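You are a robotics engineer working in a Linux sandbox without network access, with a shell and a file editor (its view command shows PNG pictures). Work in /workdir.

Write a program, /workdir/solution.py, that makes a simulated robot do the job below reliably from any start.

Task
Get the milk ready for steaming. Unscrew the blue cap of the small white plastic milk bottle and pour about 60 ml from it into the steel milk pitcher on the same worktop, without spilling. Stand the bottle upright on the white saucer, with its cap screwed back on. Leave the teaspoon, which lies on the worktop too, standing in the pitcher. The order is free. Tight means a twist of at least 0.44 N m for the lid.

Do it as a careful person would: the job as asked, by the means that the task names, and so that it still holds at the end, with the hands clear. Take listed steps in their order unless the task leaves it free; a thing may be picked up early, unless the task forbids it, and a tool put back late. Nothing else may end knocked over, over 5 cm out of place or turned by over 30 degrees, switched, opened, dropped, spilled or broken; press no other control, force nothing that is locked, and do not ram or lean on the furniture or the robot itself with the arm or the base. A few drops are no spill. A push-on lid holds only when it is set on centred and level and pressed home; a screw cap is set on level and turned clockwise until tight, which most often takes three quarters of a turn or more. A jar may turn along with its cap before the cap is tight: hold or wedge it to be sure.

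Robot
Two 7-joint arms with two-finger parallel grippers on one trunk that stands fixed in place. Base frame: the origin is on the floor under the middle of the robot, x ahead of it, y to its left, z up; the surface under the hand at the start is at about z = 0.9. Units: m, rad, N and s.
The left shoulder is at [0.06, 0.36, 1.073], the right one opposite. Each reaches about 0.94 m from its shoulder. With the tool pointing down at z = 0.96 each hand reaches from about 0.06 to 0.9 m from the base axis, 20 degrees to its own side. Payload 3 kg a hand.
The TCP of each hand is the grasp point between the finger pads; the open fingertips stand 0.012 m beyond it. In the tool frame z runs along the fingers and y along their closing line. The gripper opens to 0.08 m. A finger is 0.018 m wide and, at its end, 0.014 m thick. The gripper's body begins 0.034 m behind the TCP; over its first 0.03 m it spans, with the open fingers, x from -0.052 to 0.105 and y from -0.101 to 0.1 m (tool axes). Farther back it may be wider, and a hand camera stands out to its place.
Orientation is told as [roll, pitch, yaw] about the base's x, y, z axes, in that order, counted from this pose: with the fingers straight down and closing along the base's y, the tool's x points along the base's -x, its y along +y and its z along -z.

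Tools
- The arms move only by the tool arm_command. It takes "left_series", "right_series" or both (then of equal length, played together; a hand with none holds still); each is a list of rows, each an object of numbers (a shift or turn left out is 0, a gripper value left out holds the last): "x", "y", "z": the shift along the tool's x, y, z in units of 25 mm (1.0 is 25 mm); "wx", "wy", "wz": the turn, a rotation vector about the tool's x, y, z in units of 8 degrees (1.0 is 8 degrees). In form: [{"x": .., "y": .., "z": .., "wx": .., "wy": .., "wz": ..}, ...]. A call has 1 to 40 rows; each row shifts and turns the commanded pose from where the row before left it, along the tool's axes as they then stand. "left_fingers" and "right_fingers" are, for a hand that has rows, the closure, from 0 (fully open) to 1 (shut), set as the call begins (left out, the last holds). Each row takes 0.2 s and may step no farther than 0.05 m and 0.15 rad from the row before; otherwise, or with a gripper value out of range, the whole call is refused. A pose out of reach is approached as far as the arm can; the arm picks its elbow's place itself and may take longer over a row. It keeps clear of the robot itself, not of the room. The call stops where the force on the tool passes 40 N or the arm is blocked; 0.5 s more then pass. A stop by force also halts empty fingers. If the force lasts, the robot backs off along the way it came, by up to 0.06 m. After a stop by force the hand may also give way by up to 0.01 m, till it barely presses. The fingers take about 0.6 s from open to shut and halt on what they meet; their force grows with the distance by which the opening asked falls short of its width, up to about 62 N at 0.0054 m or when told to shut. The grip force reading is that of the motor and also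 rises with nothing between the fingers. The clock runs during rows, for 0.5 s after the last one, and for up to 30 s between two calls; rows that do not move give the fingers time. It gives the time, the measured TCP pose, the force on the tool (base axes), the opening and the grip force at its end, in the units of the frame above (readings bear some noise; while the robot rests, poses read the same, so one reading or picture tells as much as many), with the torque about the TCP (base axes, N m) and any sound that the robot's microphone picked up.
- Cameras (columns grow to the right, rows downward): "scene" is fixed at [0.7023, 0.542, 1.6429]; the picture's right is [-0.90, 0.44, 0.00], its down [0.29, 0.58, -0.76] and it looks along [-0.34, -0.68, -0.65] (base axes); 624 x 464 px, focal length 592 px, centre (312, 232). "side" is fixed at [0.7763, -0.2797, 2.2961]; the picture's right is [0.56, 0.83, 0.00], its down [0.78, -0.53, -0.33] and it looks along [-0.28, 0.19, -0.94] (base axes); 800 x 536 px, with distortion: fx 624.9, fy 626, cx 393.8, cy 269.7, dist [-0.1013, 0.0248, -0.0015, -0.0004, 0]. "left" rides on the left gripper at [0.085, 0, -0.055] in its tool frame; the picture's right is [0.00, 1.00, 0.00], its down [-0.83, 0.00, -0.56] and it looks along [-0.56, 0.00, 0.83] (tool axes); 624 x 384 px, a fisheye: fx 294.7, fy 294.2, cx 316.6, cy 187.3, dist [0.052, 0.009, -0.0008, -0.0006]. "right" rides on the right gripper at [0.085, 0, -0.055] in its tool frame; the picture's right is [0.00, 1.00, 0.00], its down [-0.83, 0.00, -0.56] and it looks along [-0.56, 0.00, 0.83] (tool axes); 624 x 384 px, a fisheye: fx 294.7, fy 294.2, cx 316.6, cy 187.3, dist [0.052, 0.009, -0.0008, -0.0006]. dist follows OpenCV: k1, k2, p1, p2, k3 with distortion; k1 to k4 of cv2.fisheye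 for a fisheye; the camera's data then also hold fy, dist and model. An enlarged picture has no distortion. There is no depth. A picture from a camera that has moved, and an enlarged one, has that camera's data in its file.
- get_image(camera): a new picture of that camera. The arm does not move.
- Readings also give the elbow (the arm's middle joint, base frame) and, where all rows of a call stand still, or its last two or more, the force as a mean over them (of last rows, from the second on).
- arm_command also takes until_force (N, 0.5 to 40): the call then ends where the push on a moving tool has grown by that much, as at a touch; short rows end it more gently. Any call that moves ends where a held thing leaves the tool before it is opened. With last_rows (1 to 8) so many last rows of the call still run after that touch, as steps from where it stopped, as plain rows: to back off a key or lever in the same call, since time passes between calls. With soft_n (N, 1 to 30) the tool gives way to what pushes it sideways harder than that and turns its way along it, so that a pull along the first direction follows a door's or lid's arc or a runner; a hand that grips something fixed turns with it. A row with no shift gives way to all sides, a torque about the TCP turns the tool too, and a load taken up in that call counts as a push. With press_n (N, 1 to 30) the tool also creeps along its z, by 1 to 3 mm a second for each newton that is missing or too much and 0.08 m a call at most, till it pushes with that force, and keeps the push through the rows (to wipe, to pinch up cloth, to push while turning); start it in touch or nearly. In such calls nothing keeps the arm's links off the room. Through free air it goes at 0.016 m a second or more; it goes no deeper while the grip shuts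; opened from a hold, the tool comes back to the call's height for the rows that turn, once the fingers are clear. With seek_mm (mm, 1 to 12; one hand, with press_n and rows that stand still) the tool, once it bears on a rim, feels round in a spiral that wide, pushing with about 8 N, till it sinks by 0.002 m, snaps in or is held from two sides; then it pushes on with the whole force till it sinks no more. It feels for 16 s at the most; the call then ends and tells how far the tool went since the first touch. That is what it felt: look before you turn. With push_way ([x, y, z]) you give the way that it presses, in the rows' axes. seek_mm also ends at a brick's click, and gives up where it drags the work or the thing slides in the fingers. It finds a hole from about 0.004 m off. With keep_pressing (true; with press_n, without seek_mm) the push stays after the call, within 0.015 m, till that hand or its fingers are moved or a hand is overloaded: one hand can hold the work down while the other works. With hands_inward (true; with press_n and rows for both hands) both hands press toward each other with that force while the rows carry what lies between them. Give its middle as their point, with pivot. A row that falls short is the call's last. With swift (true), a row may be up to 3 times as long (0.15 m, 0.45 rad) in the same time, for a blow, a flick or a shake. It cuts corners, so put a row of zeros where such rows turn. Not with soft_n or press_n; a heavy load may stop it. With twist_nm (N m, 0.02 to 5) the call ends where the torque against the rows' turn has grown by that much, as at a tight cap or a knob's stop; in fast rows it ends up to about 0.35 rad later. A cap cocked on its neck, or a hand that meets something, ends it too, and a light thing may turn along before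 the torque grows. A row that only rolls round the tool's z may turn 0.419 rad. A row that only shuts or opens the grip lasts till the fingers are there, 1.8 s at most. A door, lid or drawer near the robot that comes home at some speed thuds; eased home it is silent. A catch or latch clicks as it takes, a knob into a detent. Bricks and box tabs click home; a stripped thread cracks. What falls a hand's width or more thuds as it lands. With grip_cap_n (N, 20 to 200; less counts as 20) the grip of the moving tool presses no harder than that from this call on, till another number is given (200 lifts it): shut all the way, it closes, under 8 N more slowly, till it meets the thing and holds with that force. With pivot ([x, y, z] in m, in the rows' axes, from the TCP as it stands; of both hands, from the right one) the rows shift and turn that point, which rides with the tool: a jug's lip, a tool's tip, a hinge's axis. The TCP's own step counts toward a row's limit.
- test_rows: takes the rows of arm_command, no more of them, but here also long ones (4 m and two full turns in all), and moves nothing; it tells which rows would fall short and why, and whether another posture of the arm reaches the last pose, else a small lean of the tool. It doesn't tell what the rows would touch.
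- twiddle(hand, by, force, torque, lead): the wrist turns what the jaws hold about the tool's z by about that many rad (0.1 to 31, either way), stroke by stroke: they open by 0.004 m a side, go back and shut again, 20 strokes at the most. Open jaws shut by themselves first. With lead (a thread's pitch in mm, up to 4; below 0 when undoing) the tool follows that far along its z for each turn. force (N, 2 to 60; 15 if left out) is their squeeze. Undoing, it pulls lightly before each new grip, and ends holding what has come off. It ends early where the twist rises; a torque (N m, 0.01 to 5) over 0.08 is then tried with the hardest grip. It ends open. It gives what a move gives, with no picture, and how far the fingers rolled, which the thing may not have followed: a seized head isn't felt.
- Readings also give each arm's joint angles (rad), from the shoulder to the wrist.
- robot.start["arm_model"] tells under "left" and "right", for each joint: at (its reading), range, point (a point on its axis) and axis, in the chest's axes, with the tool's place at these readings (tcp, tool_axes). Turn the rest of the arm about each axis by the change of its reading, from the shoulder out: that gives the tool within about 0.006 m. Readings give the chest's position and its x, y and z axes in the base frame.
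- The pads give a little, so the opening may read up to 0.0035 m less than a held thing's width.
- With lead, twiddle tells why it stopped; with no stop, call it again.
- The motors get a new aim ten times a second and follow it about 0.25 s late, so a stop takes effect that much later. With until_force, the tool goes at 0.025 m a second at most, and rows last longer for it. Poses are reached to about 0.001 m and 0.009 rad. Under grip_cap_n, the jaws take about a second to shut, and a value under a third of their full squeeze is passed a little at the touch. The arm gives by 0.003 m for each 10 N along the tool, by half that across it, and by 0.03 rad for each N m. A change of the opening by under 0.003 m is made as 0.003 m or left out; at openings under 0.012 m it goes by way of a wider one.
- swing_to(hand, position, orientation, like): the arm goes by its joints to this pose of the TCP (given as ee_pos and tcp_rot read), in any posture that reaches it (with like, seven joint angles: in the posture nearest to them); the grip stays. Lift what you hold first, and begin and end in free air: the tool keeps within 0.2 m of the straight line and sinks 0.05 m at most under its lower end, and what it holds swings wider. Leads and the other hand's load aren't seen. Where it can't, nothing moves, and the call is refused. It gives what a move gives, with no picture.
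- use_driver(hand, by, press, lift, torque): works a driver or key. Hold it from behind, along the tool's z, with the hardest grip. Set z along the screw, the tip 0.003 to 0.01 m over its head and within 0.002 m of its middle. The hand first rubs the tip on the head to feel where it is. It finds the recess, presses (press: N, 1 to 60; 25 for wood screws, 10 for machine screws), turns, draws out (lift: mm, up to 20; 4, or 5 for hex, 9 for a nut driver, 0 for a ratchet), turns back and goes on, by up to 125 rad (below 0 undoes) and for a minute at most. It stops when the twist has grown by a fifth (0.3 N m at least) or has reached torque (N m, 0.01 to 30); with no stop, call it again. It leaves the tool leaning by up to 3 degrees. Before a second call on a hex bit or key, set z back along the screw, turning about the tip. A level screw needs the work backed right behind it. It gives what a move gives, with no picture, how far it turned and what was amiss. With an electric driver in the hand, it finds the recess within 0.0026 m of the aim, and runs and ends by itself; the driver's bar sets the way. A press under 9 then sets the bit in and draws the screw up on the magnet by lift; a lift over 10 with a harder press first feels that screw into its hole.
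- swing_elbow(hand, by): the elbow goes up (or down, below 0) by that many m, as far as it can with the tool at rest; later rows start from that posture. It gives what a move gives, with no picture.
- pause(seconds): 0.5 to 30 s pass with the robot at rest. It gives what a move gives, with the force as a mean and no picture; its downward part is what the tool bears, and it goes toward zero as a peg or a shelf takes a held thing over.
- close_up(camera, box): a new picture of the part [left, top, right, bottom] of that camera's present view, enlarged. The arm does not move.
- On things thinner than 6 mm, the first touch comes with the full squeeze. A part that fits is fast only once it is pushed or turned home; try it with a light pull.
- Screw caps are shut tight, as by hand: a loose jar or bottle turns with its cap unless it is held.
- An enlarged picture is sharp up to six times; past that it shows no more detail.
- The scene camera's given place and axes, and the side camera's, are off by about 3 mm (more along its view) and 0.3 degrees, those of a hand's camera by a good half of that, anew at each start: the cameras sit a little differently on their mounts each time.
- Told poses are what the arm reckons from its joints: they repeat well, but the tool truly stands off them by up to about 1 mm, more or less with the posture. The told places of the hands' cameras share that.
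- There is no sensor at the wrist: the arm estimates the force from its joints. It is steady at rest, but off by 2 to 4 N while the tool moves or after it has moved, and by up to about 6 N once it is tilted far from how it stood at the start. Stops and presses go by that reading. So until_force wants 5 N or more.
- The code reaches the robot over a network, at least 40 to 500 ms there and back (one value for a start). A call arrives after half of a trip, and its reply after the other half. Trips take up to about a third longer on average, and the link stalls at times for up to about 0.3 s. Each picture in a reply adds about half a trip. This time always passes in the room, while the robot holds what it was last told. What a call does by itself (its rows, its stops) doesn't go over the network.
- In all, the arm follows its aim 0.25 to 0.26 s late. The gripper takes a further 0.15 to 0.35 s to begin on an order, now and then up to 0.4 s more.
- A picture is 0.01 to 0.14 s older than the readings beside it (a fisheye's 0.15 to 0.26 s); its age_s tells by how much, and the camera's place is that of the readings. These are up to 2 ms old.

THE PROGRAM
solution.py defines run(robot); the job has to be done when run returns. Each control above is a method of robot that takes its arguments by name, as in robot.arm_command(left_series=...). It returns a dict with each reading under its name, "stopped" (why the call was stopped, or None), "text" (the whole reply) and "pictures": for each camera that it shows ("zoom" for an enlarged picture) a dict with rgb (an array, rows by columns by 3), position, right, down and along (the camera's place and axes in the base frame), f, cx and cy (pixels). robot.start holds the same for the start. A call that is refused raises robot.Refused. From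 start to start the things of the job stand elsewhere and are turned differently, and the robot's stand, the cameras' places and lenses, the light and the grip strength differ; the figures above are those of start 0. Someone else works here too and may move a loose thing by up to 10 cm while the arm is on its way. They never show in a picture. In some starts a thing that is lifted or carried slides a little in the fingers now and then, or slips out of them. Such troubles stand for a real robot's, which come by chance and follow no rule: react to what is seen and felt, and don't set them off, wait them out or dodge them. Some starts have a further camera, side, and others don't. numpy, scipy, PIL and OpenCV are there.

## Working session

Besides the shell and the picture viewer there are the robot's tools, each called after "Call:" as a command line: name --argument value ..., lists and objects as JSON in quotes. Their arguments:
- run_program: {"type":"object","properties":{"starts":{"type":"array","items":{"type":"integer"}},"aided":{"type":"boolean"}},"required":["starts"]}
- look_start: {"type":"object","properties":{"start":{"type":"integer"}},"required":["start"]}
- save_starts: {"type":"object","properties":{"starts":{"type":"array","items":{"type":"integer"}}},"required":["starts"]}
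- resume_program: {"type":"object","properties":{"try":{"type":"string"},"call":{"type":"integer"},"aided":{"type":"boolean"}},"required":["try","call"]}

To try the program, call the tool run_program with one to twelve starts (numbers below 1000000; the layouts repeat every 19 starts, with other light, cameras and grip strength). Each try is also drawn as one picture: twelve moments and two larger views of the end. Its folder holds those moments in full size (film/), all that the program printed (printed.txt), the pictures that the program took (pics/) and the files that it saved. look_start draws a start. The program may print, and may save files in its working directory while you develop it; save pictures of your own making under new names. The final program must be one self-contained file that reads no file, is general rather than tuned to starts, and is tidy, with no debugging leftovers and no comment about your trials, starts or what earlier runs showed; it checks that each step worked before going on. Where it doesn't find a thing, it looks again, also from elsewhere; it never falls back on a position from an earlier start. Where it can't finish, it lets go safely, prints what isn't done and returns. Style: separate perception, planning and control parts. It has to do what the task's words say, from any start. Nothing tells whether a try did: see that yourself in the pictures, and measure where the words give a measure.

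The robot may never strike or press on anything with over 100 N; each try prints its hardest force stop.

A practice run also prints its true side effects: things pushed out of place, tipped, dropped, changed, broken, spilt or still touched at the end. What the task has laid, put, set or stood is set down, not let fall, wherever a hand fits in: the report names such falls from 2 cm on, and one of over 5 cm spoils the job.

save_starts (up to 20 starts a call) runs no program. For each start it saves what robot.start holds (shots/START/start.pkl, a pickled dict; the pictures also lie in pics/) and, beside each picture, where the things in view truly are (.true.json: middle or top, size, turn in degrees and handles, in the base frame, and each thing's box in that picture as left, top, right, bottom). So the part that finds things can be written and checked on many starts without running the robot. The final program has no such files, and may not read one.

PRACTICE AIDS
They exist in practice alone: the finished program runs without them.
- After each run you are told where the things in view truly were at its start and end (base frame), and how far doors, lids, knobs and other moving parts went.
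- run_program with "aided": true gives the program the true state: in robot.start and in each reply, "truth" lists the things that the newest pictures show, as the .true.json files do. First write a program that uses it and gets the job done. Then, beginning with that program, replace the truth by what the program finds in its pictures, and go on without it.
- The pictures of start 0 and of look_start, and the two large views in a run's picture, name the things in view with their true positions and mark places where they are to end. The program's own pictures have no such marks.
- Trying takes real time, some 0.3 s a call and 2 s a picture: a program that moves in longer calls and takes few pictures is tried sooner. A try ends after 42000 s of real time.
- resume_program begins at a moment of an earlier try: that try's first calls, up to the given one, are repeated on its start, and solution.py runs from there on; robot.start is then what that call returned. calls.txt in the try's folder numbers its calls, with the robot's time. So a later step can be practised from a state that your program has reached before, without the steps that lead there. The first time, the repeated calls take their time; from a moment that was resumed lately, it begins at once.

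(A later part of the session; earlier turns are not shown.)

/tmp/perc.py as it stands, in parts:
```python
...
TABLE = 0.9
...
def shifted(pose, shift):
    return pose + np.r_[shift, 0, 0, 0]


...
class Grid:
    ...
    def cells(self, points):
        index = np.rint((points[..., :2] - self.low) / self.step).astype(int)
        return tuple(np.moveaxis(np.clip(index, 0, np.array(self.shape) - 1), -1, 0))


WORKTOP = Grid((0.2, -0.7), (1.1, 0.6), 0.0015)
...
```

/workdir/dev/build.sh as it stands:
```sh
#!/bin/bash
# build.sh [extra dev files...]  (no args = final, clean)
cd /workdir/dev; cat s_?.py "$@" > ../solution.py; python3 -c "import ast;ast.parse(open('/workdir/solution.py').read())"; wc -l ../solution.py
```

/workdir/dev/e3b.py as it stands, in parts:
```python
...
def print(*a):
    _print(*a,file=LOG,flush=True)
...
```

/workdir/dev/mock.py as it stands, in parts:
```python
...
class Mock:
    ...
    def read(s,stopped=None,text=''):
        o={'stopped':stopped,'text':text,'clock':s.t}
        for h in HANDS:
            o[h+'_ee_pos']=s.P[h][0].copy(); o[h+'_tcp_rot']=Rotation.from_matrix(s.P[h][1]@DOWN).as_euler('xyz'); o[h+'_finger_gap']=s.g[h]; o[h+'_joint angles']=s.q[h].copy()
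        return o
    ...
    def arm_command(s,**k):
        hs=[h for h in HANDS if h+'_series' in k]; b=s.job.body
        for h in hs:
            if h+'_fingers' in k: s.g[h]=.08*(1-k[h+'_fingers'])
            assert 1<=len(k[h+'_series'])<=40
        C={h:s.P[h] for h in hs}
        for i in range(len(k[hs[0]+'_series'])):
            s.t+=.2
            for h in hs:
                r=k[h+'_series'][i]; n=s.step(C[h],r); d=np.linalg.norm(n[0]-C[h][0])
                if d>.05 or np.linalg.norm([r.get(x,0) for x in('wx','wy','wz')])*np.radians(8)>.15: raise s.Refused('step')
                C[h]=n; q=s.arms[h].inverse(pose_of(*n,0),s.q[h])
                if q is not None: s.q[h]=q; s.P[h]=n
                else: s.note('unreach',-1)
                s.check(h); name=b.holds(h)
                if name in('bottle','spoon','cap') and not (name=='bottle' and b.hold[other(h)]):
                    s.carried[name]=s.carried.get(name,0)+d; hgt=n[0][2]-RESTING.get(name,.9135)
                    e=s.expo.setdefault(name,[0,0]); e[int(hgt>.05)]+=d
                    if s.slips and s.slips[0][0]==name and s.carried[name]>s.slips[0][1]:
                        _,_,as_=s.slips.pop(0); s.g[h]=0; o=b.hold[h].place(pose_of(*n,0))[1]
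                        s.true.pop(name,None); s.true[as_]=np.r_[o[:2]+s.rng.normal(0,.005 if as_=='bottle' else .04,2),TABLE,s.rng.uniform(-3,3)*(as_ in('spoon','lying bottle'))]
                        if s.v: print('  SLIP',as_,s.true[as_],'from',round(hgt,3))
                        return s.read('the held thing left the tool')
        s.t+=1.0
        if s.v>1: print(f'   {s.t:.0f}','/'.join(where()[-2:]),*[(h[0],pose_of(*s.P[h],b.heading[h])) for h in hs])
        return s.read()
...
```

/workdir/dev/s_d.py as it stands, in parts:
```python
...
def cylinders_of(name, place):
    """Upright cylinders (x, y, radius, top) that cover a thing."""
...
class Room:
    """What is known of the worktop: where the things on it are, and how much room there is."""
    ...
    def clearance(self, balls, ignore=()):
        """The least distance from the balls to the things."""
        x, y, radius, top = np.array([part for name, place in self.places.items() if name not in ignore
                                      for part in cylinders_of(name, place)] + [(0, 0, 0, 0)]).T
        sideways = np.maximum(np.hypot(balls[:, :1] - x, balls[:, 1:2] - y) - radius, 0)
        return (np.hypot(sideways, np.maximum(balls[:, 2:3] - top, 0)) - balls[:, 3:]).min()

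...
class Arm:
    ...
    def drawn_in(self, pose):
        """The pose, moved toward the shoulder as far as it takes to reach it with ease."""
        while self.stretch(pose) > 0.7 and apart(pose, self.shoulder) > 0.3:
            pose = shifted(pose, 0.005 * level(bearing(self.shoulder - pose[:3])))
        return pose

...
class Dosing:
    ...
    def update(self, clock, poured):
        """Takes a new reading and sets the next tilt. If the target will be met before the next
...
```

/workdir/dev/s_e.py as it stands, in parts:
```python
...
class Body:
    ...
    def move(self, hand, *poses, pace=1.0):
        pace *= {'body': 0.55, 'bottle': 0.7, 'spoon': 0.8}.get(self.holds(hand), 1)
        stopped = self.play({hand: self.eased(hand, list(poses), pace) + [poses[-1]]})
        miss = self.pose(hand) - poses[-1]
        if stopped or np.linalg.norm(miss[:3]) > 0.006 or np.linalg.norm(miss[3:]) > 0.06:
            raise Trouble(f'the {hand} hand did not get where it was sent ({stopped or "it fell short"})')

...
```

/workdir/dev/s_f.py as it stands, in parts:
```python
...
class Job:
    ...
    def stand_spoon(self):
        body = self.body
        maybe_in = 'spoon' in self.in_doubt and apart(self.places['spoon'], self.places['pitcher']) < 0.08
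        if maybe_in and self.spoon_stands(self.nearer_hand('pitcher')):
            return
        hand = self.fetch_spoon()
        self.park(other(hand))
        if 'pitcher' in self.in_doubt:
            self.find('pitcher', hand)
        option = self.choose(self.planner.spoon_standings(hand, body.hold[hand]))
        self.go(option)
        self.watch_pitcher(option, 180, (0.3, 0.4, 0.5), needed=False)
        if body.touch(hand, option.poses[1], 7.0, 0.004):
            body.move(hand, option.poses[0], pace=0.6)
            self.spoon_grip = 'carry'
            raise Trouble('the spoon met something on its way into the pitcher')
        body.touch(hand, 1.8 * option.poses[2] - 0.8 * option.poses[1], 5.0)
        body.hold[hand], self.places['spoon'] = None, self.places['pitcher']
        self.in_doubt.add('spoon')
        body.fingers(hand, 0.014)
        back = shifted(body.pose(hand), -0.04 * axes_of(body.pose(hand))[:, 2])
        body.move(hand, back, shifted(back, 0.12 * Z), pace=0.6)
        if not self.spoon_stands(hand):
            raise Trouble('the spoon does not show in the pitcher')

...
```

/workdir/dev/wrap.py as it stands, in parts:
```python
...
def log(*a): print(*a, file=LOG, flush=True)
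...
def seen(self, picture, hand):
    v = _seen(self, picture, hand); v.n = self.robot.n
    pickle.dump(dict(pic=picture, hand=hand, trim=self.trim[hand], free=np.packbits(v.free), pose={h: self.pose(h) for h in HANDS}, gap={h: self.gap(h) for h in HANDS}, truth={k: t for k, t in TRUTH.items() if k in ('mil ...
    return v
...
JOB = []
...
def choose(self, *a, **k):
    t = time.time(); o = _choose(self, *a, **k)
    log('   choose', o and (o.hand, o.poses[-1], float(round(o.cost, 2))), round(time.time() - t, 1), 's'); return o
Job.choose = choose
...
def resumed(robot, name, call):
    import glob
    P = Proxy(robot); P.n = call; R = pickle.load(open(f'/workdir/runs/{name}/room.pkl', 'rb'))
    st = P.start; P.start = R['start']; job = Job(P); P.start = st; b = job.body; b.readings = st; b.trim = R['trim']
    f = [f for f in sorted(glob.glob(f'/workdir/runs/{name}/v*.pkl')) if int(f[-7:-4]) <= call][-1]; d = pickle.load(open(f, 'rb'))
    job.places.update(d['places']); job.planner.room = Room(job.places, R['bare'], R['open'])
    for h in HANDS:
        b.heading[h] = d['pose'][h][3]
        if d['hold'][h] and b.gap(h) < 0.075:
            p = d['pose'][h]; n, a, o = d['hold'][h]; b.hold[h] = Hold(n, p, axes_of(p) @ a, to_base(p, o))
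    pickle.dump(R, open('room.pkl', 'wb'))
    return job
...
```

```bash
cd /workdir/dev && (python3 mock.py 'range(0,19)' 0 "[('bottle',0.2,'lying bottle'),('spoon',0.2,'spoon')]" > /tmp/m1.txt 2>&1 & python3 mock.py 'range(0,19)' 0 "[('cap',0.4,'cap'),('bottle',0.6,'lying bottle'),('spoon',0.4,'spoon')]" > /tmp/m2.txt 2>&1; wait; cat /tmp/m1.txt; echo; echo; cat /tmp/m2.txt) | grep -v "held thing left\|turned out" | sed -E "s/\{'bottle.*//" | cut -c1-250
```

```text
0 t=608 
     {}
1 t=557 
     {}
2 t=438 
     {}
3 t=394 
     {'crowd': (-4.481, 'stand_bottle/approach/go')}
4 t=439 
     {'crowd': (-9.81, 'pour/open_bottle/raise_fallen_bottle')}
5 t=431 
     {}
Trouble: no clear way was found
Trouble: no clear way was found
Trouble: no clear way was found
Trouble: no clear way was found
Trouble: no clear way was found
Trouble: no clear way was found
Not done: standing the spoon in the pitcher
6 t=514 
     {'crowd': (-4.05, 'lift/approach/go'), 'cost': (-10.734, 'attempt/pour/choose')}
7 t=580 
     {'crowd': (-4.217, 'attempt/stand_bottle/hand_back'), 'cost': (-11.274, 'stand_spoon/go/choose')}
8 t=537 
     {}
9 t=527 
     {'crowd': (-23.991, 'open_bottle/bring_bottle/lift'), 'joint': (0.064, 'pour/open_bottle/raise_fallen_bottle'), 'cost': (-36.35, 'lift/approach/choose')}
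10 t=491 
     {'crowd': (-6.198, 'attempt/stand_bottle/hand_back')}
11 t=531 
     {'things': (-0.025, 'pour/open_bottle/raise_fallen_bottle')}
Trouble: no clear way was found
Trouble: no clear way was found
Trouble: no clear way was found
Trouble: no clear way was found
Trouble: no clear way was found
Not done: pouring the milk, screwing the cap back on, standing the bottle on the saucer, standing the spoon in the pitcher
12 t=80 
     {}
13 t=589 
     {'crowd': (-4.224, 'attempt/stand_bottle/hand_back'), 'cost': (-16.198, 'put_aside/go/choose')}
Trouble: the right hand did not get where it was sent (it fell short)
14 t=555 
     {'crowd': (-10.367, 'attempt/stand_spoon/go'), 'cost': (-13.569, 'stand_spoon/go/choose'), 'unreach': (-1.0, 'attempt/stand_spoon')}
15 t=590 
     {}
16 t=563 
     {'things': (0.007, 'pour/open_bottle/raise_fallen_bottle'), 'cost': (-12.372, 'stand_spoon/go/choose')}
Trouble: no clear way was found
Trouble: no clear way was found
Trouble: no clear way was found
Trouble: no clear way was found
Trouble: no clear way was found
Trouble: no clear way was found
Not done: standing the spoon in the pitcher
17 t=494 
     {}
Trouble: no clear way was found
Trouble: no clear way was found
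Trouble: no clear way was found
Trouble: no clear way was found
Trouble: no clear way was found
Not done: pouring the milk, screwing the cap back on, standing the bottle on the saucer, standing the spoon in the pitcher
18 t=81 
     {}


0 t=690 
     {'crowd': (-8.358, 'open_bottle/take_cap/lift')}
Trouble: no clear way was found
Trouble: no clear way was found
Trouble: no clear way was found
Trouble: no clear way was found
Trouble: no clear way was found
Not done: standing the bottle on the saucer, standing the spoon in the pitcher
1 t=378 
     {}
Trouble: no clear way was found
Trouble: no clear way was found
Trouble: no clear way was found
Trouble: no clear way was found
Trouble: no clear way was found
Trouble: no clear way was found
Not done: pouring the milk, screwing the cap back on, standing the bottle on the saucer, standing the spoon in the pitcher
2 t=462 
     {}
3 t=544 
     {'crowd': (-4.43, 'lift/approach/go')}
Trouble: no clear way was found
Trouble: no clear way was found
Trouble: no clear way was found
Trouble: no clear way was found
Trouble: no clear way was found
Trouble: no clear way was found
Not done: pouring the milk, screwing the cap back on, standing the bottle on the saucer, standing the spoon in the pitcher
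4 t=459 
     {'crowd': (-5.934, 'lift/approach/go')}
Trouble: no clear way was found
Trouble: no clear way was found
Trouble: no clear way was found
Trouble: no clear way was found
Trouble: no clear way was found
Trouble: no clear way was found
Not done: pouring the milk, screwing the cap back on, standing the bottle on the saucer, standing the spoon in the pitcher
5 t=449 
     {}
6 t=605 
     {'crowd': (-24.025, 'open_bottle/take_cap/lift'), 'cost': (-15.194, 'lift/approach/choose')}
Trouble: no clear way was found
Trouble: no clear way was found
Trouble: no clear way was found
Trouble: no clear way was found
Trouble: no clear way was found
Trouble: no clear way was found
Not done: pouring the milk, screwing the cap back on, standing the bottle on the saucer, standing the spoon in the pitcher
7 t=465 
     {'crowd': (-4.218, 'attempt/let_go/hand_back')}
Trouble: no clear way was found
Trouble: no clear way was found
Trouble: no clear way was found
Trouble: no clear way was found
Trouble: no clear way was found
Not done: standing the bottle on the saucer, standing the spoon in the pitcher
8 t=373 
     {}
Trouble: no clear way was found
Trouble: no clear way was found
Trouble: no clear way was found
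Trouble: no clear way was found
Trouble: no clear way was found
Trouble: no clear way was found
Not done: pouring the milk, screwing the cap back on, standing the bottle on the saucer, standing the spoon in the pitcher
9 t=510 
     {'crowd': (-23.991, 'open_bottle/bring_bottle/lift'), 'cost': (-36.35, 'lift/approach/choose')}
Trouble: no clear way was found
Trouble: no clear way was found
Trouble: no clear way was found
Trouble: no clear way was found
Trouble: no clear way was found
Trouble: no clear way was found
Not done: pouring the milk, screwing the cap back on, standing the bottle on the saucer, standing the spoon in the pitcher
10 t=460 
     {'crowd': (-6.041, 'attempt/let_go/hand_back')}
11 t=605 
     {'things': (-0.005, 'attempt/stand_bottle/raise_fallen_bottle')}
12 t=635 
     {'things': (0.011, 'attempt/stand_bottle/raise_fallen_bottle'), 'crowd': (-11.343, 'attempt/stand_bottle/hand_back'), 'joint': (0.059, 'stand_bottle/raise_fallen_bottle/travel'), 'unreach': (-1.0, 'stand_bottle/raise_fallen_bottle/travel')}
Trouble: the cap is not to be seen
Trouble: the cap is not to be seen
Trouble: the cap is not to be seen
Trouble: the cap is not to be seen
Trouble: the cap is not to be seen
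Trouble: the cap is not to be seen
Not done: pouring the milk, screwing the cap back on, standing the bottle on the saucer, standing the spoon in the pitcher
13 t=982 
     {'crowd': (-4.084, 'attempt/let_go/hand_back')}
14 t=699 
     {'crowd': (-6.909, 'fetch_spoon/lift_spoon/approach'), 'joint': (0.086, 'stand_spoon/fetch_spoon/lift_spoon'), 'cost': (-12.285, 'stand_spoon/go/choose')}
Trouble: no clear way was found
Trouble: no clear way was found
Trouble: no clear way was found
Trouble: no clear way was found
Trouble: no clear way was found
Trouble: no clear way was found
Not done: pouring the milk, screwing the cap back on, standing the bottle on the saucer, standing the spoon in the pitcher
15 t=465 
     {}
Trouble: no clear way was found
Trouble: no clear way was found
Trouble: no clear way was found
Trouble: no clear way was found
Trouble: no clear way was found
Trouble: no clear way was found
Not done: pouring the milk, screwing the cap back on, standing the bottle on the saucer, standing the spoon in the pitcher
16 t=447 
     {}
Trouble: no clear way was found
Trouble: no clear way was found
Trouble: no clear way was found
Trouble: no clear way was found
Trouble: no clear way was found
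Trouble: no clear way was found
Not done: pouring the milk, screwing the cap back on, standing the bottle on the saucer, standing the spoon in the pitcher
17 t=456 
     {}
Trouble: no clear way was found
Trouble: no clear way was found
Trouble: no clear way was found
Trouble: no clear way was found
Trouble: no clear way was found
Trouble: no clear way was found
Not done: pouring the milk, screwing the cap back on, standing the bottle on the saucer, standing the spoon in the pitcher
18 t=468 
     {}
```

```bash
cd /workdir/dev && python3 - <<'E'
s=open('mock.py').read()
a="""s.true.pop(name,None); s.true[as_]=np.r_[o[:2]+s.rng.normal(0,.005 if as_=='bottle' else .04,2),TABLE,s.rng.uniform(-3,3)*(as_ in('spoon','lying bottle'))]
"""
b="""s.true.pop(name,None); room=Room(dict(s.true),0,0)
                        for k_ in range(999):
                            p=np.r_[o[:2]+s.rng.normal(0,(.005 if as_=='bottle' else .04)+k_*.001,2),TABLE,s.rng.uniform(-3,3)*(as_ in('spoon','lying bottle'))]
                            if room.clearance(np.array([[c[0],c[1],TABLE,c[2]] for c in cylinders_of(as_,p)]))>0 and s.R['bare'][WORKTOP.cells(p)]>.04: break
                        s.true[as_]=p; print('  SLIP',as_,p,'gap',round(room.clearance(np.array([[c[0],c[1],TABLE,c[2]] for c in cylinders_of(as_,p)])),3),'from',round(hgt,2))
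"""
assert a in s; s=s.replace(a,b).replace("                        if s.v: print('  SLIP',as_,s.true[as_],'from',round(hgt,3))\n","")
open('mock.py','w').write(s)
s=open('s_f.py').read()
a="body.move(hand, back, shifted(back, 0.12 * Z), pace=0.6)"
assert a in s; s=s.replace(a,"body.move(hand, back, self.planner.arms[hand].drawn_in(shifted(back, 0.12 * Z)), pace=0.6)")
open('s_f.py','w').write(s)
E
(python3 mock.py 'range(0,19)' 0 "[('bottle',0.2,'lying bottle'),('spoon',0.2,'spoon')]" > /tmp/m1.txt 2>&1 & python3 mock.py 'range(0,19)' 0 "[('cap',0.4,'cap'),('bottle',0.6,'lying bottle'),('spoon',0.4,'spoon')]" > /tmp/m2.txt 2>&1; wait; cat /tmp/m1.txt; echo; echo; cat /tmp/m2.txt) | grep -v "held thing left\|turned out\|^     {}" | uniq | sed -E "s/\{'bottle.*//; s/'(crowd|cost)': \([^)]*\),? ?//g" | grep -v "^     {}" | cut -c1-200 | tr '\n' '|' | sed -E 's/(t=[0-9]+ )\|/\1\n/g'
```

```text
  SLIP lying bottle [ 0.516  0.011  0.9   -2.754] gap 0.043 from 0.03|  SLIP spoon [ 0.663 -0.009  0.9    0.262] gap 0.072 from 0.03|0 t=559 
  SLIP lying bottle [ 0.474 -0.015  0.9    1.502] gap 0.002 from 0.05|  SLIP spoon [0.446 0.175 0.9   2.884] gap 0.11 from 0.13|1 t=536 
     {'things': (0.004, 'pour/open_bottle/raise_fallen_bottle')}|  SLIP lying bottle [ 0.477 -0.099  0.9    1.885] gap 0.091 from 0.03|  SLIP spoon [ 0.326  0.065  0.9   -2.373] gap 0.036 from 0.13|2 t=438 
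  SLIP lying bottle [0.502 0.006 0.9   1.427] gap 0.014 from 0.04|  SLIP spoon [ 0.529  0.059  0.9   -2.991] gap 0.009 from 0.13|3 t=393 
  SLIP lying bottle [ 0.471 -0.229  0.9   -0.741] gap 0.008 from 0.13|  SLIP spoon [ 0.35  -0.004  0.9    2.23 ] gap 0.079 from 0.13|4 t=527 
  SLIP lying bottle [ 0.482 -0.023  0.9    0.092] gap 0.056 from 0.03|  SLIP spoon [ 0.533  0.228  0.9   -1.593] gap 0.04 from 0.13|5 t=431 
  SLIP lying bottle [ 0.496 -0.036  0.9    2.873] gap 0.008 from 0.04|  SLIP spoon [ 0.501  0.051  0.9   -2.711] gap 0.068 from 0.14|6 t=539 
     {'joint': (0.09, 'attempt/stand_spoon'), 'unreach': (-1.0, 'attempt/stand_spoon')}|  SLIP lying bottle [0.505 0.002 0.9   1.654] gap 0.028 from 0.03|  SLIP spoon [0.851 0.252 0.9   2.241] gap 0.21 from 0.21|7 t=581 
  SLIP lying bottle [ 0.337 -0.112  0.9   -1.088] gap 0.117 from 0.03|  SLIP spoon [ 0.685 -0.008  0.9   -0.653] gap 0.058 from 0.03|8 t=537 
  SLIP lying bottle [ 0.416 -0.357  0.9    0.619] gap 0.258 from 0.14|  SLIP spoon [0.561 0.189 0.9   2.492] gap 0.084 from 0.07|9 t=527 
     {'joint': (0.064, 'pour/open_bottle/raise_fallen_bottle'), }|  SLIP lying bottle [ 0.449 -0.043  0.9    1.971] gap 0.026 from 0.03|  SLIP spoon [ 0.54   0.143  0.9   -2.184] gap 0.107 from 0.13|10 t=491 
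  SLIP lying bottle [ 0.531 -0.009  0.9    2.69 ] gap 0.011 from 0.03|  SLIP spoon [0.492 0.199 0.9   0.068] gap 0.13 from 0.14|11 t=551 
     {'things': (-0.002, 'pour/open_bottle/raise_fallen_bottle')}|  SLIP lying bottle [ 0.513 -0.023  0.9   -1.864] gap 0.008 from 0.13|Trouble: no clear way was found|Not done: pouring the milk, screwing the cap back on, standing the bottle on the saucer, standing the spoon in the pitcher|12 t=80 
  SLIP lying bottle [0.462 0.021 0.9   2.679] gap 0.003 from 0.12|  SLIP spoon [0.73  0.145 0.9   2.462] gap 0.108 from 0.13|13 t=531 
  SLIP lying bottle [ 0.536 -0.025  0.9    1.216] gap 0.079 from 0.03|  SLIP spoon [0.762 0.203 0.9   0.29 ] gap 0.234 from 0.13|14 t=549 
     {'unreach': (-1.0, 'attempt/stand_spoon')}|  SLIP lying bottle [ 0.51  -0.043  0.9    0.43 ] gap 0.054 from 0.15|  SLIP spoon [ 0.641  0.084  0.9   -0.928] gap 0.022 from 0.13|15 t=590 
  SLIP lying bottle [ 0.496  0.071  0.9   -2.436] gap 0.033 from 0.07|  SLIP spoon [ 0.713  0.11   0.9   -2.87 ] gap 0.113 from 0.03|16 t=563 
     {'things': (0.007, 'pour/open_bottle/raise_fallen_bottle'), }|  SLIP lying bottle [ 0.468 -0.032  0.9   -0.685] gap 0.099 from 0.09|  SLIP spoon [0.549 0.199 0.9   1.418] gap 0.04 from 0.15|17 t=524 
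  SLIP lying bottle [ 0.501 -0.03   0.9   -1.315] gap 0.017 from 0.03|Trouble: no clear way was found|Not done: pouring the milk, screwing the cap back on, standing the bottle on the saucer, standing the spoon in the pitcher|18 t=81 
|  SLIP cap [ 0.364  0.091  0.9   -0.   ] gap 0.049 from 0.38|  SLIP lying bottle [ 0.511 -0.022  0.9    2.477] gap 0.042 from 0.03|  SLIP spoon [0.576 0.024 0.9   0.262] gap 0.108 from 0.21|0 t=690 
  SLIP cap [ 0.474  0.124  0.9   -0.   ] gap 0.031 from 0.29|  SLIP lying bottle [ 0.478 -0.037  0.9    1.502] gap 0.007 from 0.04|  SLIP spoon [0.385 0.111 0.9   0.741] gap 0.018 from 0.18|1 t=626 
  SLIP cap [0.439 0.25  0.9   0.   ] gap 0.071 from 0.28|  SLIP lying bottle [ 0.511 -0.049  0.9   -0.463] gap 0.057 from 0.13|  SLIP spoon [ 0.52   0.105  0.9   -1.703] gap 0.0 from 0.15|2 t=629 
  SLIP cap [0.643 0.185 0.9   0.   ] gap 0.072 from 0.28|  SLIP lying bottle [ 0.538 -0.024  0.9    0.891] gap 0.025 from 0.04|  SLIP spoon [ 0.534  0.111  0.9   -1.116] gap 0.021 from 0.21|3 t=567 
  SLIP cap [0.553 0.122 0.9   0.   ] gap 0.015 from 0.29|Trouble: no clear way was found|  SLIP lying bottle [0.639 0.063 0.9   2.905] gap 0.007 from 0.15|Not done: pouring the milk, screwing the cap back on, standing the bottle on the saucer, standing the spoon in the pitcher|4 t=460 
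  SLIP cap [ 0.341  0.178  0.9   -0.   ] gap 0.002 from 0.38|Trouble: no clear way was found|  SLIP lying bottle [0.438 0.004 0.9   0.02 ] gap 0.069 from 0.04|Not done: pouring the milk, screwing the cap back on, standing the bottle on the saucer, standing the spoon in the pitcher|5 t=448 
  SLIP cap [ 0.688  0.318  0.9   -0.   ] gap 0.083 from 0.38|  SLIP lying bottle [ 0.43  -0.087  0.9   -2.162] gap 0.028 from 0.09|  SLIP spoon [ 0.55   0.188  0.9   -1.085] gap 0.014 from 0.21|6 t=618 
  SLIP cap [0.651 0.205 0.9   0.   ] gap 0.02 from 0.34|Trouble: no clear way was found|  SLIP lying bottle [ 0.492 -0.003  0.9    2.241] gap 0.059 from 0.03|Not done: pouring the milk, screwing the cap back on, standing the bottle on the saucer, standing the spoon in the pitcher|7 t=465 
  SLIP cap [ 0.432 -0.029  0.9   -0.   ] gap 0.051 from 0.32|  SLIP lying bottle [ 0.481  0.082  0.9   -2.358] gap 0.068 from 0.19|  SLIP spoon [ 0.658  0.119  0.9   -1.457] gap 0.126 from 0.01|8 t=743 
  SLIP cap [0.561 0.121 0.9   0.   ] gap 0.025 from 0.29|Trouble: no clear way was found|  SLIP lying bottle [ 0.663  0.055  0.9   -1.063] gap 0.014 from 0.19|Not done: pouring the milk, screwing the cap back on, standing the bottle on the saucer, standing the spoon in the pitcher|9 t=510 
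  SLIP cap [ 0.372  0.155  0.9   -0.   ] gap 0.027 from 0.38|Trouble: no clear way was found|  SLIP lying bottle [ 0.497 -0.027  0.9   -0.971] gap 0.03 from 0.05|Not done: pouring the milk, screwing the cap back on, standing the bottle on the saucer, standing the spoon in the pitcher|10 t=459 
  SLIP cap [0.435 0.151 0.9   0.   ] gap 0.065 from 0.29|  SLIP lying bottle [0.544 0.033 0.9   2.69 ] gap 0.026 from 0.04|  SLIP spoon [0.43  0.087 0.9   0.074] gap 0.006 from 0.21|11 t=606 
  SLIP cap [ 0.605  0.111  0.9   -0.   ] gap 0.018 from 0.32|  SLIP lying bottle [ 0.53   0.047  0.9   -1.617] gap 0.002 from 0.03|  SLIP spoon [0.714 0.015 0.9   2.565] gap 0.018 from 0.19|12 t=635 
     {'things': (0.011, 'attempt/stand_bottle/raise_fallen_bottle'), 'joint': (0.059, 'stand_bottle/raise_fallen_bottle/travel'), 'unreach': (-1.0, 'stand_bottle/raise_fallen_bottle/travel')}|  SLIP cap [0.451 0.227 0.9   0.   ] gap 0.08 from 0.29|  SLIP lying bottle [ 0.374  0.205  0.9   -0.482] gap 0.057 from 0.04|Trouble: the right hand did not get where it was sent (it fell short)|Trouble: no clear way was found|Not done: standing the bottle on the saucer, standing the spoon in the pitcher, getting the hands clear|13 t=528 
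     {'joint': (0.05, 'attempt/stand_bottle/raise_fallen_bottle'), 'unreach': (-1.0, 'attempt/stand_bottle/raise_fallen_bottle')}|  SLIP cap [0.511 0.152 0.9   0.   ] gap 0.067 from 0.29|  SLIP lying bottle [ 0.4   -0.009  0.9    0.29 ] gap 0.065 from 0.04|  SLIP spoon [ 0.58   0.164  0.9   -0.197] gap 0.084 from 0.05|14 t=699 
     {'joint': (0.086, 'stand_spoon/fetch_spoon/lift_spoon'), }|  SLIP cap [ 0.577  0.211  0.9   -0.   ] gap 0.043 from 0.29|  SLIP lying bottle [ 0.482 -0.036  0.9    1.689] gap 0.01 from 0.03|  SLIP spoon [ 0.617 -0.117  0.9   -0.661] gap 0.039 from 0.13|15 t=700 
     {'things': (-0.001, 'attempt/stand_bottle/raise_fallen_bottle')}|  SLIP cap [ 0.433  0.321  0.9   -0.   ] gap 0.051 from 0.38|  SLIP lying bottle [ 0.522 -0.055  0.9   -1.891] gap 0.077 from 0.01|  SLIP spoon [ 0.543 -0.003  0.9    1.15 ] gap 0.099 from 0.03|16 t=690 
     {'joint': (0.094, 'stand_bottle/raise_fallen_bottle/travel')}|  SLIP cap [0.609 0.26  0.9   0.   ] gap 0.019 from 0.32|Trouble: no clear way was found|  SLIP lying bottle [ 0.41  -0.116  0.9   -0.685] gap 0.136 from 0.01|Not done: pouring the milk, screwing the cap back on, standing the bottle on the saucer, standing the spoon in the pitcher|17 t=456 
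  SLIP cap [0.391 0.229 0.9   0.   ] gap 0.078 from 0.29|  SLIP lying bottle [ 0.531  0.027  0.9   -0.148] gap 0.006 from 0.03|Trouble: no clear way was found|Not done: standing the bottle on the saucer, standing the spoon in the pitcher|18 t=381 
```

```bash
cd /workdir/dev && python3 - <<'E'
s=open('wrap.py').read()
s=s.replace("places=dict(JOB[0].places), hold=","places=dict(JOB[0].places), job={k: (set(v) if isinstance(v, set) else list(v) if isinstance(v, list) else v) for k, v in vars(JOB[0]).items() if k in ('in_doubt', 'levels', 'cap_is_tight', 'spoon_grip')}, hold=")
s=s.replace("    job.places.update(d['places']);","    vars(job).update(d.get('job', {})); job.places.update(d['places']);")
s=s.replace("log('   choose', o and (o.hand, o.poses[-1], float(round(o.cost, 2)))","log('   choose', o and (o.hand, o.poses[-1], float(round(o.cost, 2)), len(o.poses))")
open('wrap.py','w').write(s)
E
./build.sh wrap.py; python3 names.py
```

```text
1846 ../solution.py
undefined set()
unused ['resumed', '__getattr__'] ['X']
self? {'__dict__'}
long [1768, 1779, 1788, 1789, 1796, 1811, 1814, 1824, 1829, 1835, 1836]
```

Call:
run_program --starts '[38,39,40,41,46,49,52,54,56,57,58,66]' --aided true

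```text
start 38: the program ran to its end; ended at 446 s after 203 calls; force stops 0; side effects: none; picture: runs/017_start38/film.png
truly, at the start (base frame, m): milk bottle middle [0.46, -0.156, 0.976], turned -157.0 degrees; milk pitcher middle [0.346, -0.008, 0.948], turned -156.0 degrees; saucer middle [0.659, -0.163, 0.909], turned 23.0 degrees; teaspoon middle [0.736, -0.018, 0.907], turned -20.0 degrees; steam wand middle [0.471, 0.325, 1.104], turned to 42.0 degrees (shut 0.0, open 65.0); lid middle [0.46, -0.156, 1.048], turned -157.0 degrees; power button middle [0.495, 0.405, 1.164], slid to -0.0 (shut 0.0, open 0.002); espresso button middle [0.521, 0.417, 1.164], slid to -0.0 (shut 0.0, open 0.002); long coffee button middle [0.546, 0.429, 1.164], slid to -0.0 (shut 0.0, open 0.002); steam dial middle [0.537, 0.415, 1.123], turned to 0.0 degrees (shut 0.0, open -60.0); chocolate syrup lid middle [0.288, -0.534, 1.104], turned to 163.0 degrees (shut 0.0, open 165.0); rinse button middle [0.571, 0.441, 1.164], slid to -0.0 (shut 0.0, open 0.002); stemmed glass middle [0.355, -0.465, 0.981], turned 90.0 degrees; syrup cap middle [0.353, -0.669, 1.202], turned 130.0 degrees; shot glass middle [0.511, -0.509, 0.934], turned 20.0 degrees
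truly, at the end (base frame, m): milk bottle middle [0.659, -0.163, 0.987], turned 137.0 degrees; milk pitcher middle [0.346, -0.009, 0.948], turned -156.0 degrees; saucer middle [0.659, -0.163, 0.909], turned 23.0 degrees; teaspoon middle [0.329, -0.002, 0.968], turned -70.0 degrees; syrup cap middle [0.353, -0.669, 1.202], turned 130.0 degrees; hopper lid middle [0.46, 0.606, 1.222], turned 25.0 degrees; power button middle [0.495, 0.405, 1.164], slid to -0.0 (shut 0.0, open 0.002); espresso button middle [0.521, 0.417, 1.164], slid to -0.0 (shut 0.0, open 0.002); long coffee button middle [0.546, 0.429, 1.164], slid to -0.0 (shut 0.0, open 0.002); chocolate syrup lid middle [0.288, -0.534, 1.104], turned to 163.0 degrees (shut 0.0, open 165.0); rinse button middle [0.571, 0.441, 1.164], slid to -0.0 (shut 0.0, open 0.002); steam dial middle [0.537, 0.415, 1.123], turned to 0.0 degrees (shut 0.0, open -60.0); steam wand middle [0.471, 0.325, 1.104], turned to 42.0 degrees (shut 0.0, open 65.0); coffee machine middle [0.478, 0.543, 1.063], turned 25.0 degrees; syrup bottle middle [0.353, -0.669, 1.054], turned 130.0 degrees; chocolate syrup bottle middle [0.307, -0.573, 1.003], turned 116.0 degrees
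truly, parts that move: steam wand turns from 0 (shut) to 65 (open) degrees: 42 at the start, 42 to 42 on the way, 42 at the end; power button slides from 0 (shut) to 2 (open) mm: -0 at the start, -0 to -0 on the way, -0 at the end; espresso button slides from 0 (shut) to 2 (open) mm: -0 at the start, -0 to -0 on the way, -0 at the end; long coffee button slides from 0 (shut) to 2 (open) mm: -0 at the start, -0 to -0 on the way, -0 at the end; steam dial turns from 0 (shut) to -60 (open) degrees: 0 at the start, 0 to 0 on the way, 0 at the end; chocolate syrup lid turns from 0 (shut) to 165 (open) degrees: 163 at the start, 163 to 163 on the way, 163 at the end; rinse button slides from 0 (shut) to 2 (open) mm: -0 at the start, -0 to -0 on the way, -0 at the end

start 39: the program ran to its end; ended at 394 s after 203 calls; force stops 0; side effects: none; picture: runs/017_start39/film.png
truly, at the start (base frame, m): milk bottle middle [0.479, -0.151, 0.976], turned -143.0 degrees; milk pitcher middle [0.376, 0.01, 0.948], turned 15.0 degrees; saucer middle [0.683, -0.219, 0.909], turned 91.0 degrees; teaspoon middle [0.548, 0.069, 0.907], turned 97.0 degrees; lid middle [0.479, -0.151, 1.048], turned -143.0 degrees; steam wand middle [0.521, 0.375, 1.104], turned to 42.0 degrees (shut 0.0, open 65.0); power button middle [0.545, 0.455, 1.164], slid to -0.0 (shut 0.0, open 0.002); espresso button middle [0.571, 0.467, 1.164], slid to -0.0 (shut 0.0, open 0.002); long coffee button middle [0.596, 0.479, 1.164], slid to -0.0 (shut 0.0, open 0.002); steam dial middle [0.587, 0.465, 1.123], turned to 0.0 degrees (shut 0.0, open -60.0); rinse button middle [0.621, 0.491, 1.164], slid to -0.0 (shut 0.0, open 0.002); chocolate syrup lid middle [0.338, -0.484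, 1.104], turned to 163.0 degrees (shut 0.0, open 165.0); stemmed glass middle [0.405, -0.415, 0.981], turned 90.0 degrees; shot glass middle [0.561, -0.459, 0.934], turned 20.0 degrees; syrup cap middle [0.403, -0.619, 1.202], turned 130.0 degrees; shot glass middle [0.513, -0.53, 0.934], turned 130.0 degrees
truly, at the end (base frame, m): milk bottle middle [0.683, -0.219, 0.987], turned 91.0 degrees; milk pitcher middle [0.376, 0.01, 0.948], turned 15.0 degrees; saucer middle [0.683, -0.219, 0.909], turned 91.0 degrees; teaspoon middle [0.395, 0.004, 0.967], turned 116.0 degrees; syrup cap middle [0.403, -0.619, 1.202], turned 130.0 degrees; hopper lid middle [0.51, 0.656, 1.222], turned 25.0 degrees; chocolate syrup lid middle [0.338, -0.484, 1.104], turned to 163.0 degrees (shut 0.0, open 165.0); steam wand middle [0.521, 0.375, 1.104], turned to 42.0 degrees (shut 0.0, open 65.0); syrup bottle middle [0.403, -0.619, 1.054], turned 130.0 degrees; coffee machine middle [0.528, 0.593, 1.063], turned 25.0 degrees; chocolate syrup bottle middle [0.357, -0.523, 1.003], turned 116.0 degrees; stemmed glass middle [0.405, -0.415, 0.981], turned 90.0 degrees; coffee bean bag middle [0.527, -0.715, 1.002]; water tank middle [0.464, 0.555, 1.0], turned 25.0 degrees
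truly, parts that move: steam wand turns from 0 (shut) to 65 (open) degrees: 42 at the start, 42 to 42 on the way, 42 at the end; power button slides from 0 (shut) to 2 (open) mm: -0 at the start, -0 to -0 on the way, -0 at the end; espresso button slides from 0 (shut) to 2 (open) mm: -0 at the start, -0 to -0 on the way, -0 at the end; long coffee button slides from 0 (shut) to 2 (open) mm: -0 at the start, -0 to -0 on the way, -0 at the end; steam dial turns from 0 (shut) to -60 (open) degrees: 0 at the start, 0 to 0 on the way, 0 at the end; rinse button slides from 0 (shut) to 2 (open) mm: -0 at the start, -0 to -0 on the way, -0 at the end; chocolate syrup lid turns from 0 (shut) to 165 (open) degrees: 163 at the start, 163 to 163 on the way, 163 at the end

start 40: the program ran to its end; ended at 404 s after 200 calls; force stops 0; side effects: none; picture: runs/017_start40/film.png
truly, at the start (base frame, m): milk bottle middle [0.404, -0.239, 0.976], turned 164.0 degrees; milk pitcher middle [0.447, 0.121, 0.948], turned -36.0 degrees; saucer middle [0.719, -0.112, 0.909], turned 5.0 degrees; teaspoon middle [0.568, 0.13, 0.907], turned -85.0 degrees; chocolate syrup lid middle [0.338, -0.484, 1.104], turned to 163.0 degrees (shut 0.0, open 165.0); lid middle [0.404, -0.239, 1.048], turned 164.0 degrees; syrup cap middle [0.403, -0.619, 1.202], turned 130.0 degrees; stemmed glass middle [0.405, -0.415, 0.981], turned 90.0 degrees; shot glass middle [0.561, -0.459, 0.934], turned 20.0 degrees; steam wand middle [0.521, 0.375, 1.104], turned to 42.0 degrees (shut 0.0, open 65.0); shot glass middle [0.513, -0.53, 0.934], turned 130.0 degrees; chocolate syrup bottle middle [0.357, -0.523, 1.003], turned 116.0 degrees; syrup bottle middle [0.403,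 -0.619, 1.054], turned 130.0 degrees; power button middle [0.545, 0.455, 1.164], slid to -0.0 (shut 0.0, open 0.002); sprinkle dish middle [0.538, -0.612, 0.923], turned 90.0 degrees; espresso button middle [0.571, 0.467, 1.164], slid to -0.0 (shut 0.0, open 0.002)
truly, at the end (base frame, m): milk bottle middle [0.719, -0.112, 0.987], turned 124.0 degrees; milk pitcher middle [0.446, 0.122, 0.948], turned -36.0 degrees; saucer middle [0.719, -0.112, 0.909], turned 5.0 degrees; teaspoon middle [0.462, 0.108, 0.966], turned 132.0 degrees; syrup cap middle [0.403, -0.619, 1.202], turned 130.0 degrees; chocolate syrup lid middle [0.338, -0.484, 1.104], turned to 163.0 degrees (shut 0.0, open 165.0); power button middle [0.545, 0.455, 1.164], slid to -0.0 (shut 0.0, open 0.002); espresso button middle [0.571, 0.467, 1.164], slid to -0.0 (shut 0.0, open 0.002); long coffee button middle [0.596, 0.479, 1.164], slid to -0.0 (shut 0.0, open 0.002); steam wand middle [0.521, 0.375, 1.104], turned to 42.0 degrees (shut 0.0, open 65.0); steam dial middle [0.587, 0.465, 1.123], turned to 0.0 degrees (shut 0.0, open -60.0); syrup bottle middle [0.403, -0.619, 1.054], turned 130.0 degrees; coffee machine middle [0.528, 0.593, 1.063], turned 25.0 degrees; chocolate syrup bottle middle [0.357, -0.523, 1.003], turned 116.0 degrees; stemmed glass middle [0.405, -0.415, 0.981], turned 90.0 degrees; coffee bean bag middle [0.527, -0.715, 1.002]
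truly, parts that move: chocolate syrup lid turns from 0 (shut) to 165 (open) degrees: 163 at the start, 163 to 163 on the way, 163 at the end; steam wand turns from 0 (shut) to 65 (open) degrees: 42 at the start, 42 to 42 on the way, 42 at the end; power button slides from 0 (shut) to 2 (open) mm: -0 at the start, -0 to -0 on the way, -0 at the end; espresso button slides from 0 (shut) to 2 (open) mm: -0 at the start, -0 to -0 on the way, -0 at the end; long coffee button slides from 0 (shut) to 2 (open) mm: -0 at the start, -0 to -0 on the way, -0 at the end; steam dial turns from 0 (shut) to -60 (open) degrees: 0 at the start, 0 to 0 on the way, 0 at the end; rinse button slides from 0 (shut) to 2 (open) mm: -0 at the start, -0 to -0 on the way, -0 at the end; top island drawer slides from 0 (shut) to 420 (open) mm: 0 at the start, 0 to 0 on the way, 0 at the end

start 41: the program ran to its end; ended at 353 s after 176 calls; force stops 0; side effects: none; picture: runs/017_start41/film.png
truly, at the start (base frame, m): milk bottle middle [0.431, -0.113, 0.976], turned 63.0 degrees; milk pitcher middle [0.437, 0.116, 0.948], turned -119.0 degrees; saucer middle [0.604, -0.162, 0.909], turned 42.0 degrees; teaspoon middle [0.633, 0.054, 0.907], turned 141.0 degrees; lid middle [0.431, -0.113, 1.048], turned 63.0 degrees; steam wand middle [0.471, 0.375, 1.104], turned to 42.0 degrees (shut 0.0, open 65.0); chocolate syrup lid middle [0.288, -0.484, 1.104], turned to 163.0 degrees (shut 0.0, open 165.0); stemmed glass middle [0.355, -0.415, 0.981], turned 90.0 degrees; power button middle [0.495, 0.455, 1.164], slid to -0.0 (shut 0.0, open 0.002); espresso button middle [0.521, 0.467, 1.164], slid to -0.0 (shut 0.0, open 0.002); long coffee button middle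 [0.546, 0.479, 1.164], slid to -0.0 (shut 0.0, open 0.002); steam dial middle [0.537, 0.465, 1.123], turned to 0.0 degrees (shut 0.0, open -60.0); rinse button middle [0.572, 0.49, 1.164], slid to -0.0 (shut 0.0, open 0.002); syrup cap middle [0.353, -0.619, 1.202], turned 130.0 degrees; shot glass middle [0.511, -0.459, 0.934], turned 20.0 degrees; chocolate syrup bottle middle [0.307, -0.523, 1.003], turned 116.0 degrees
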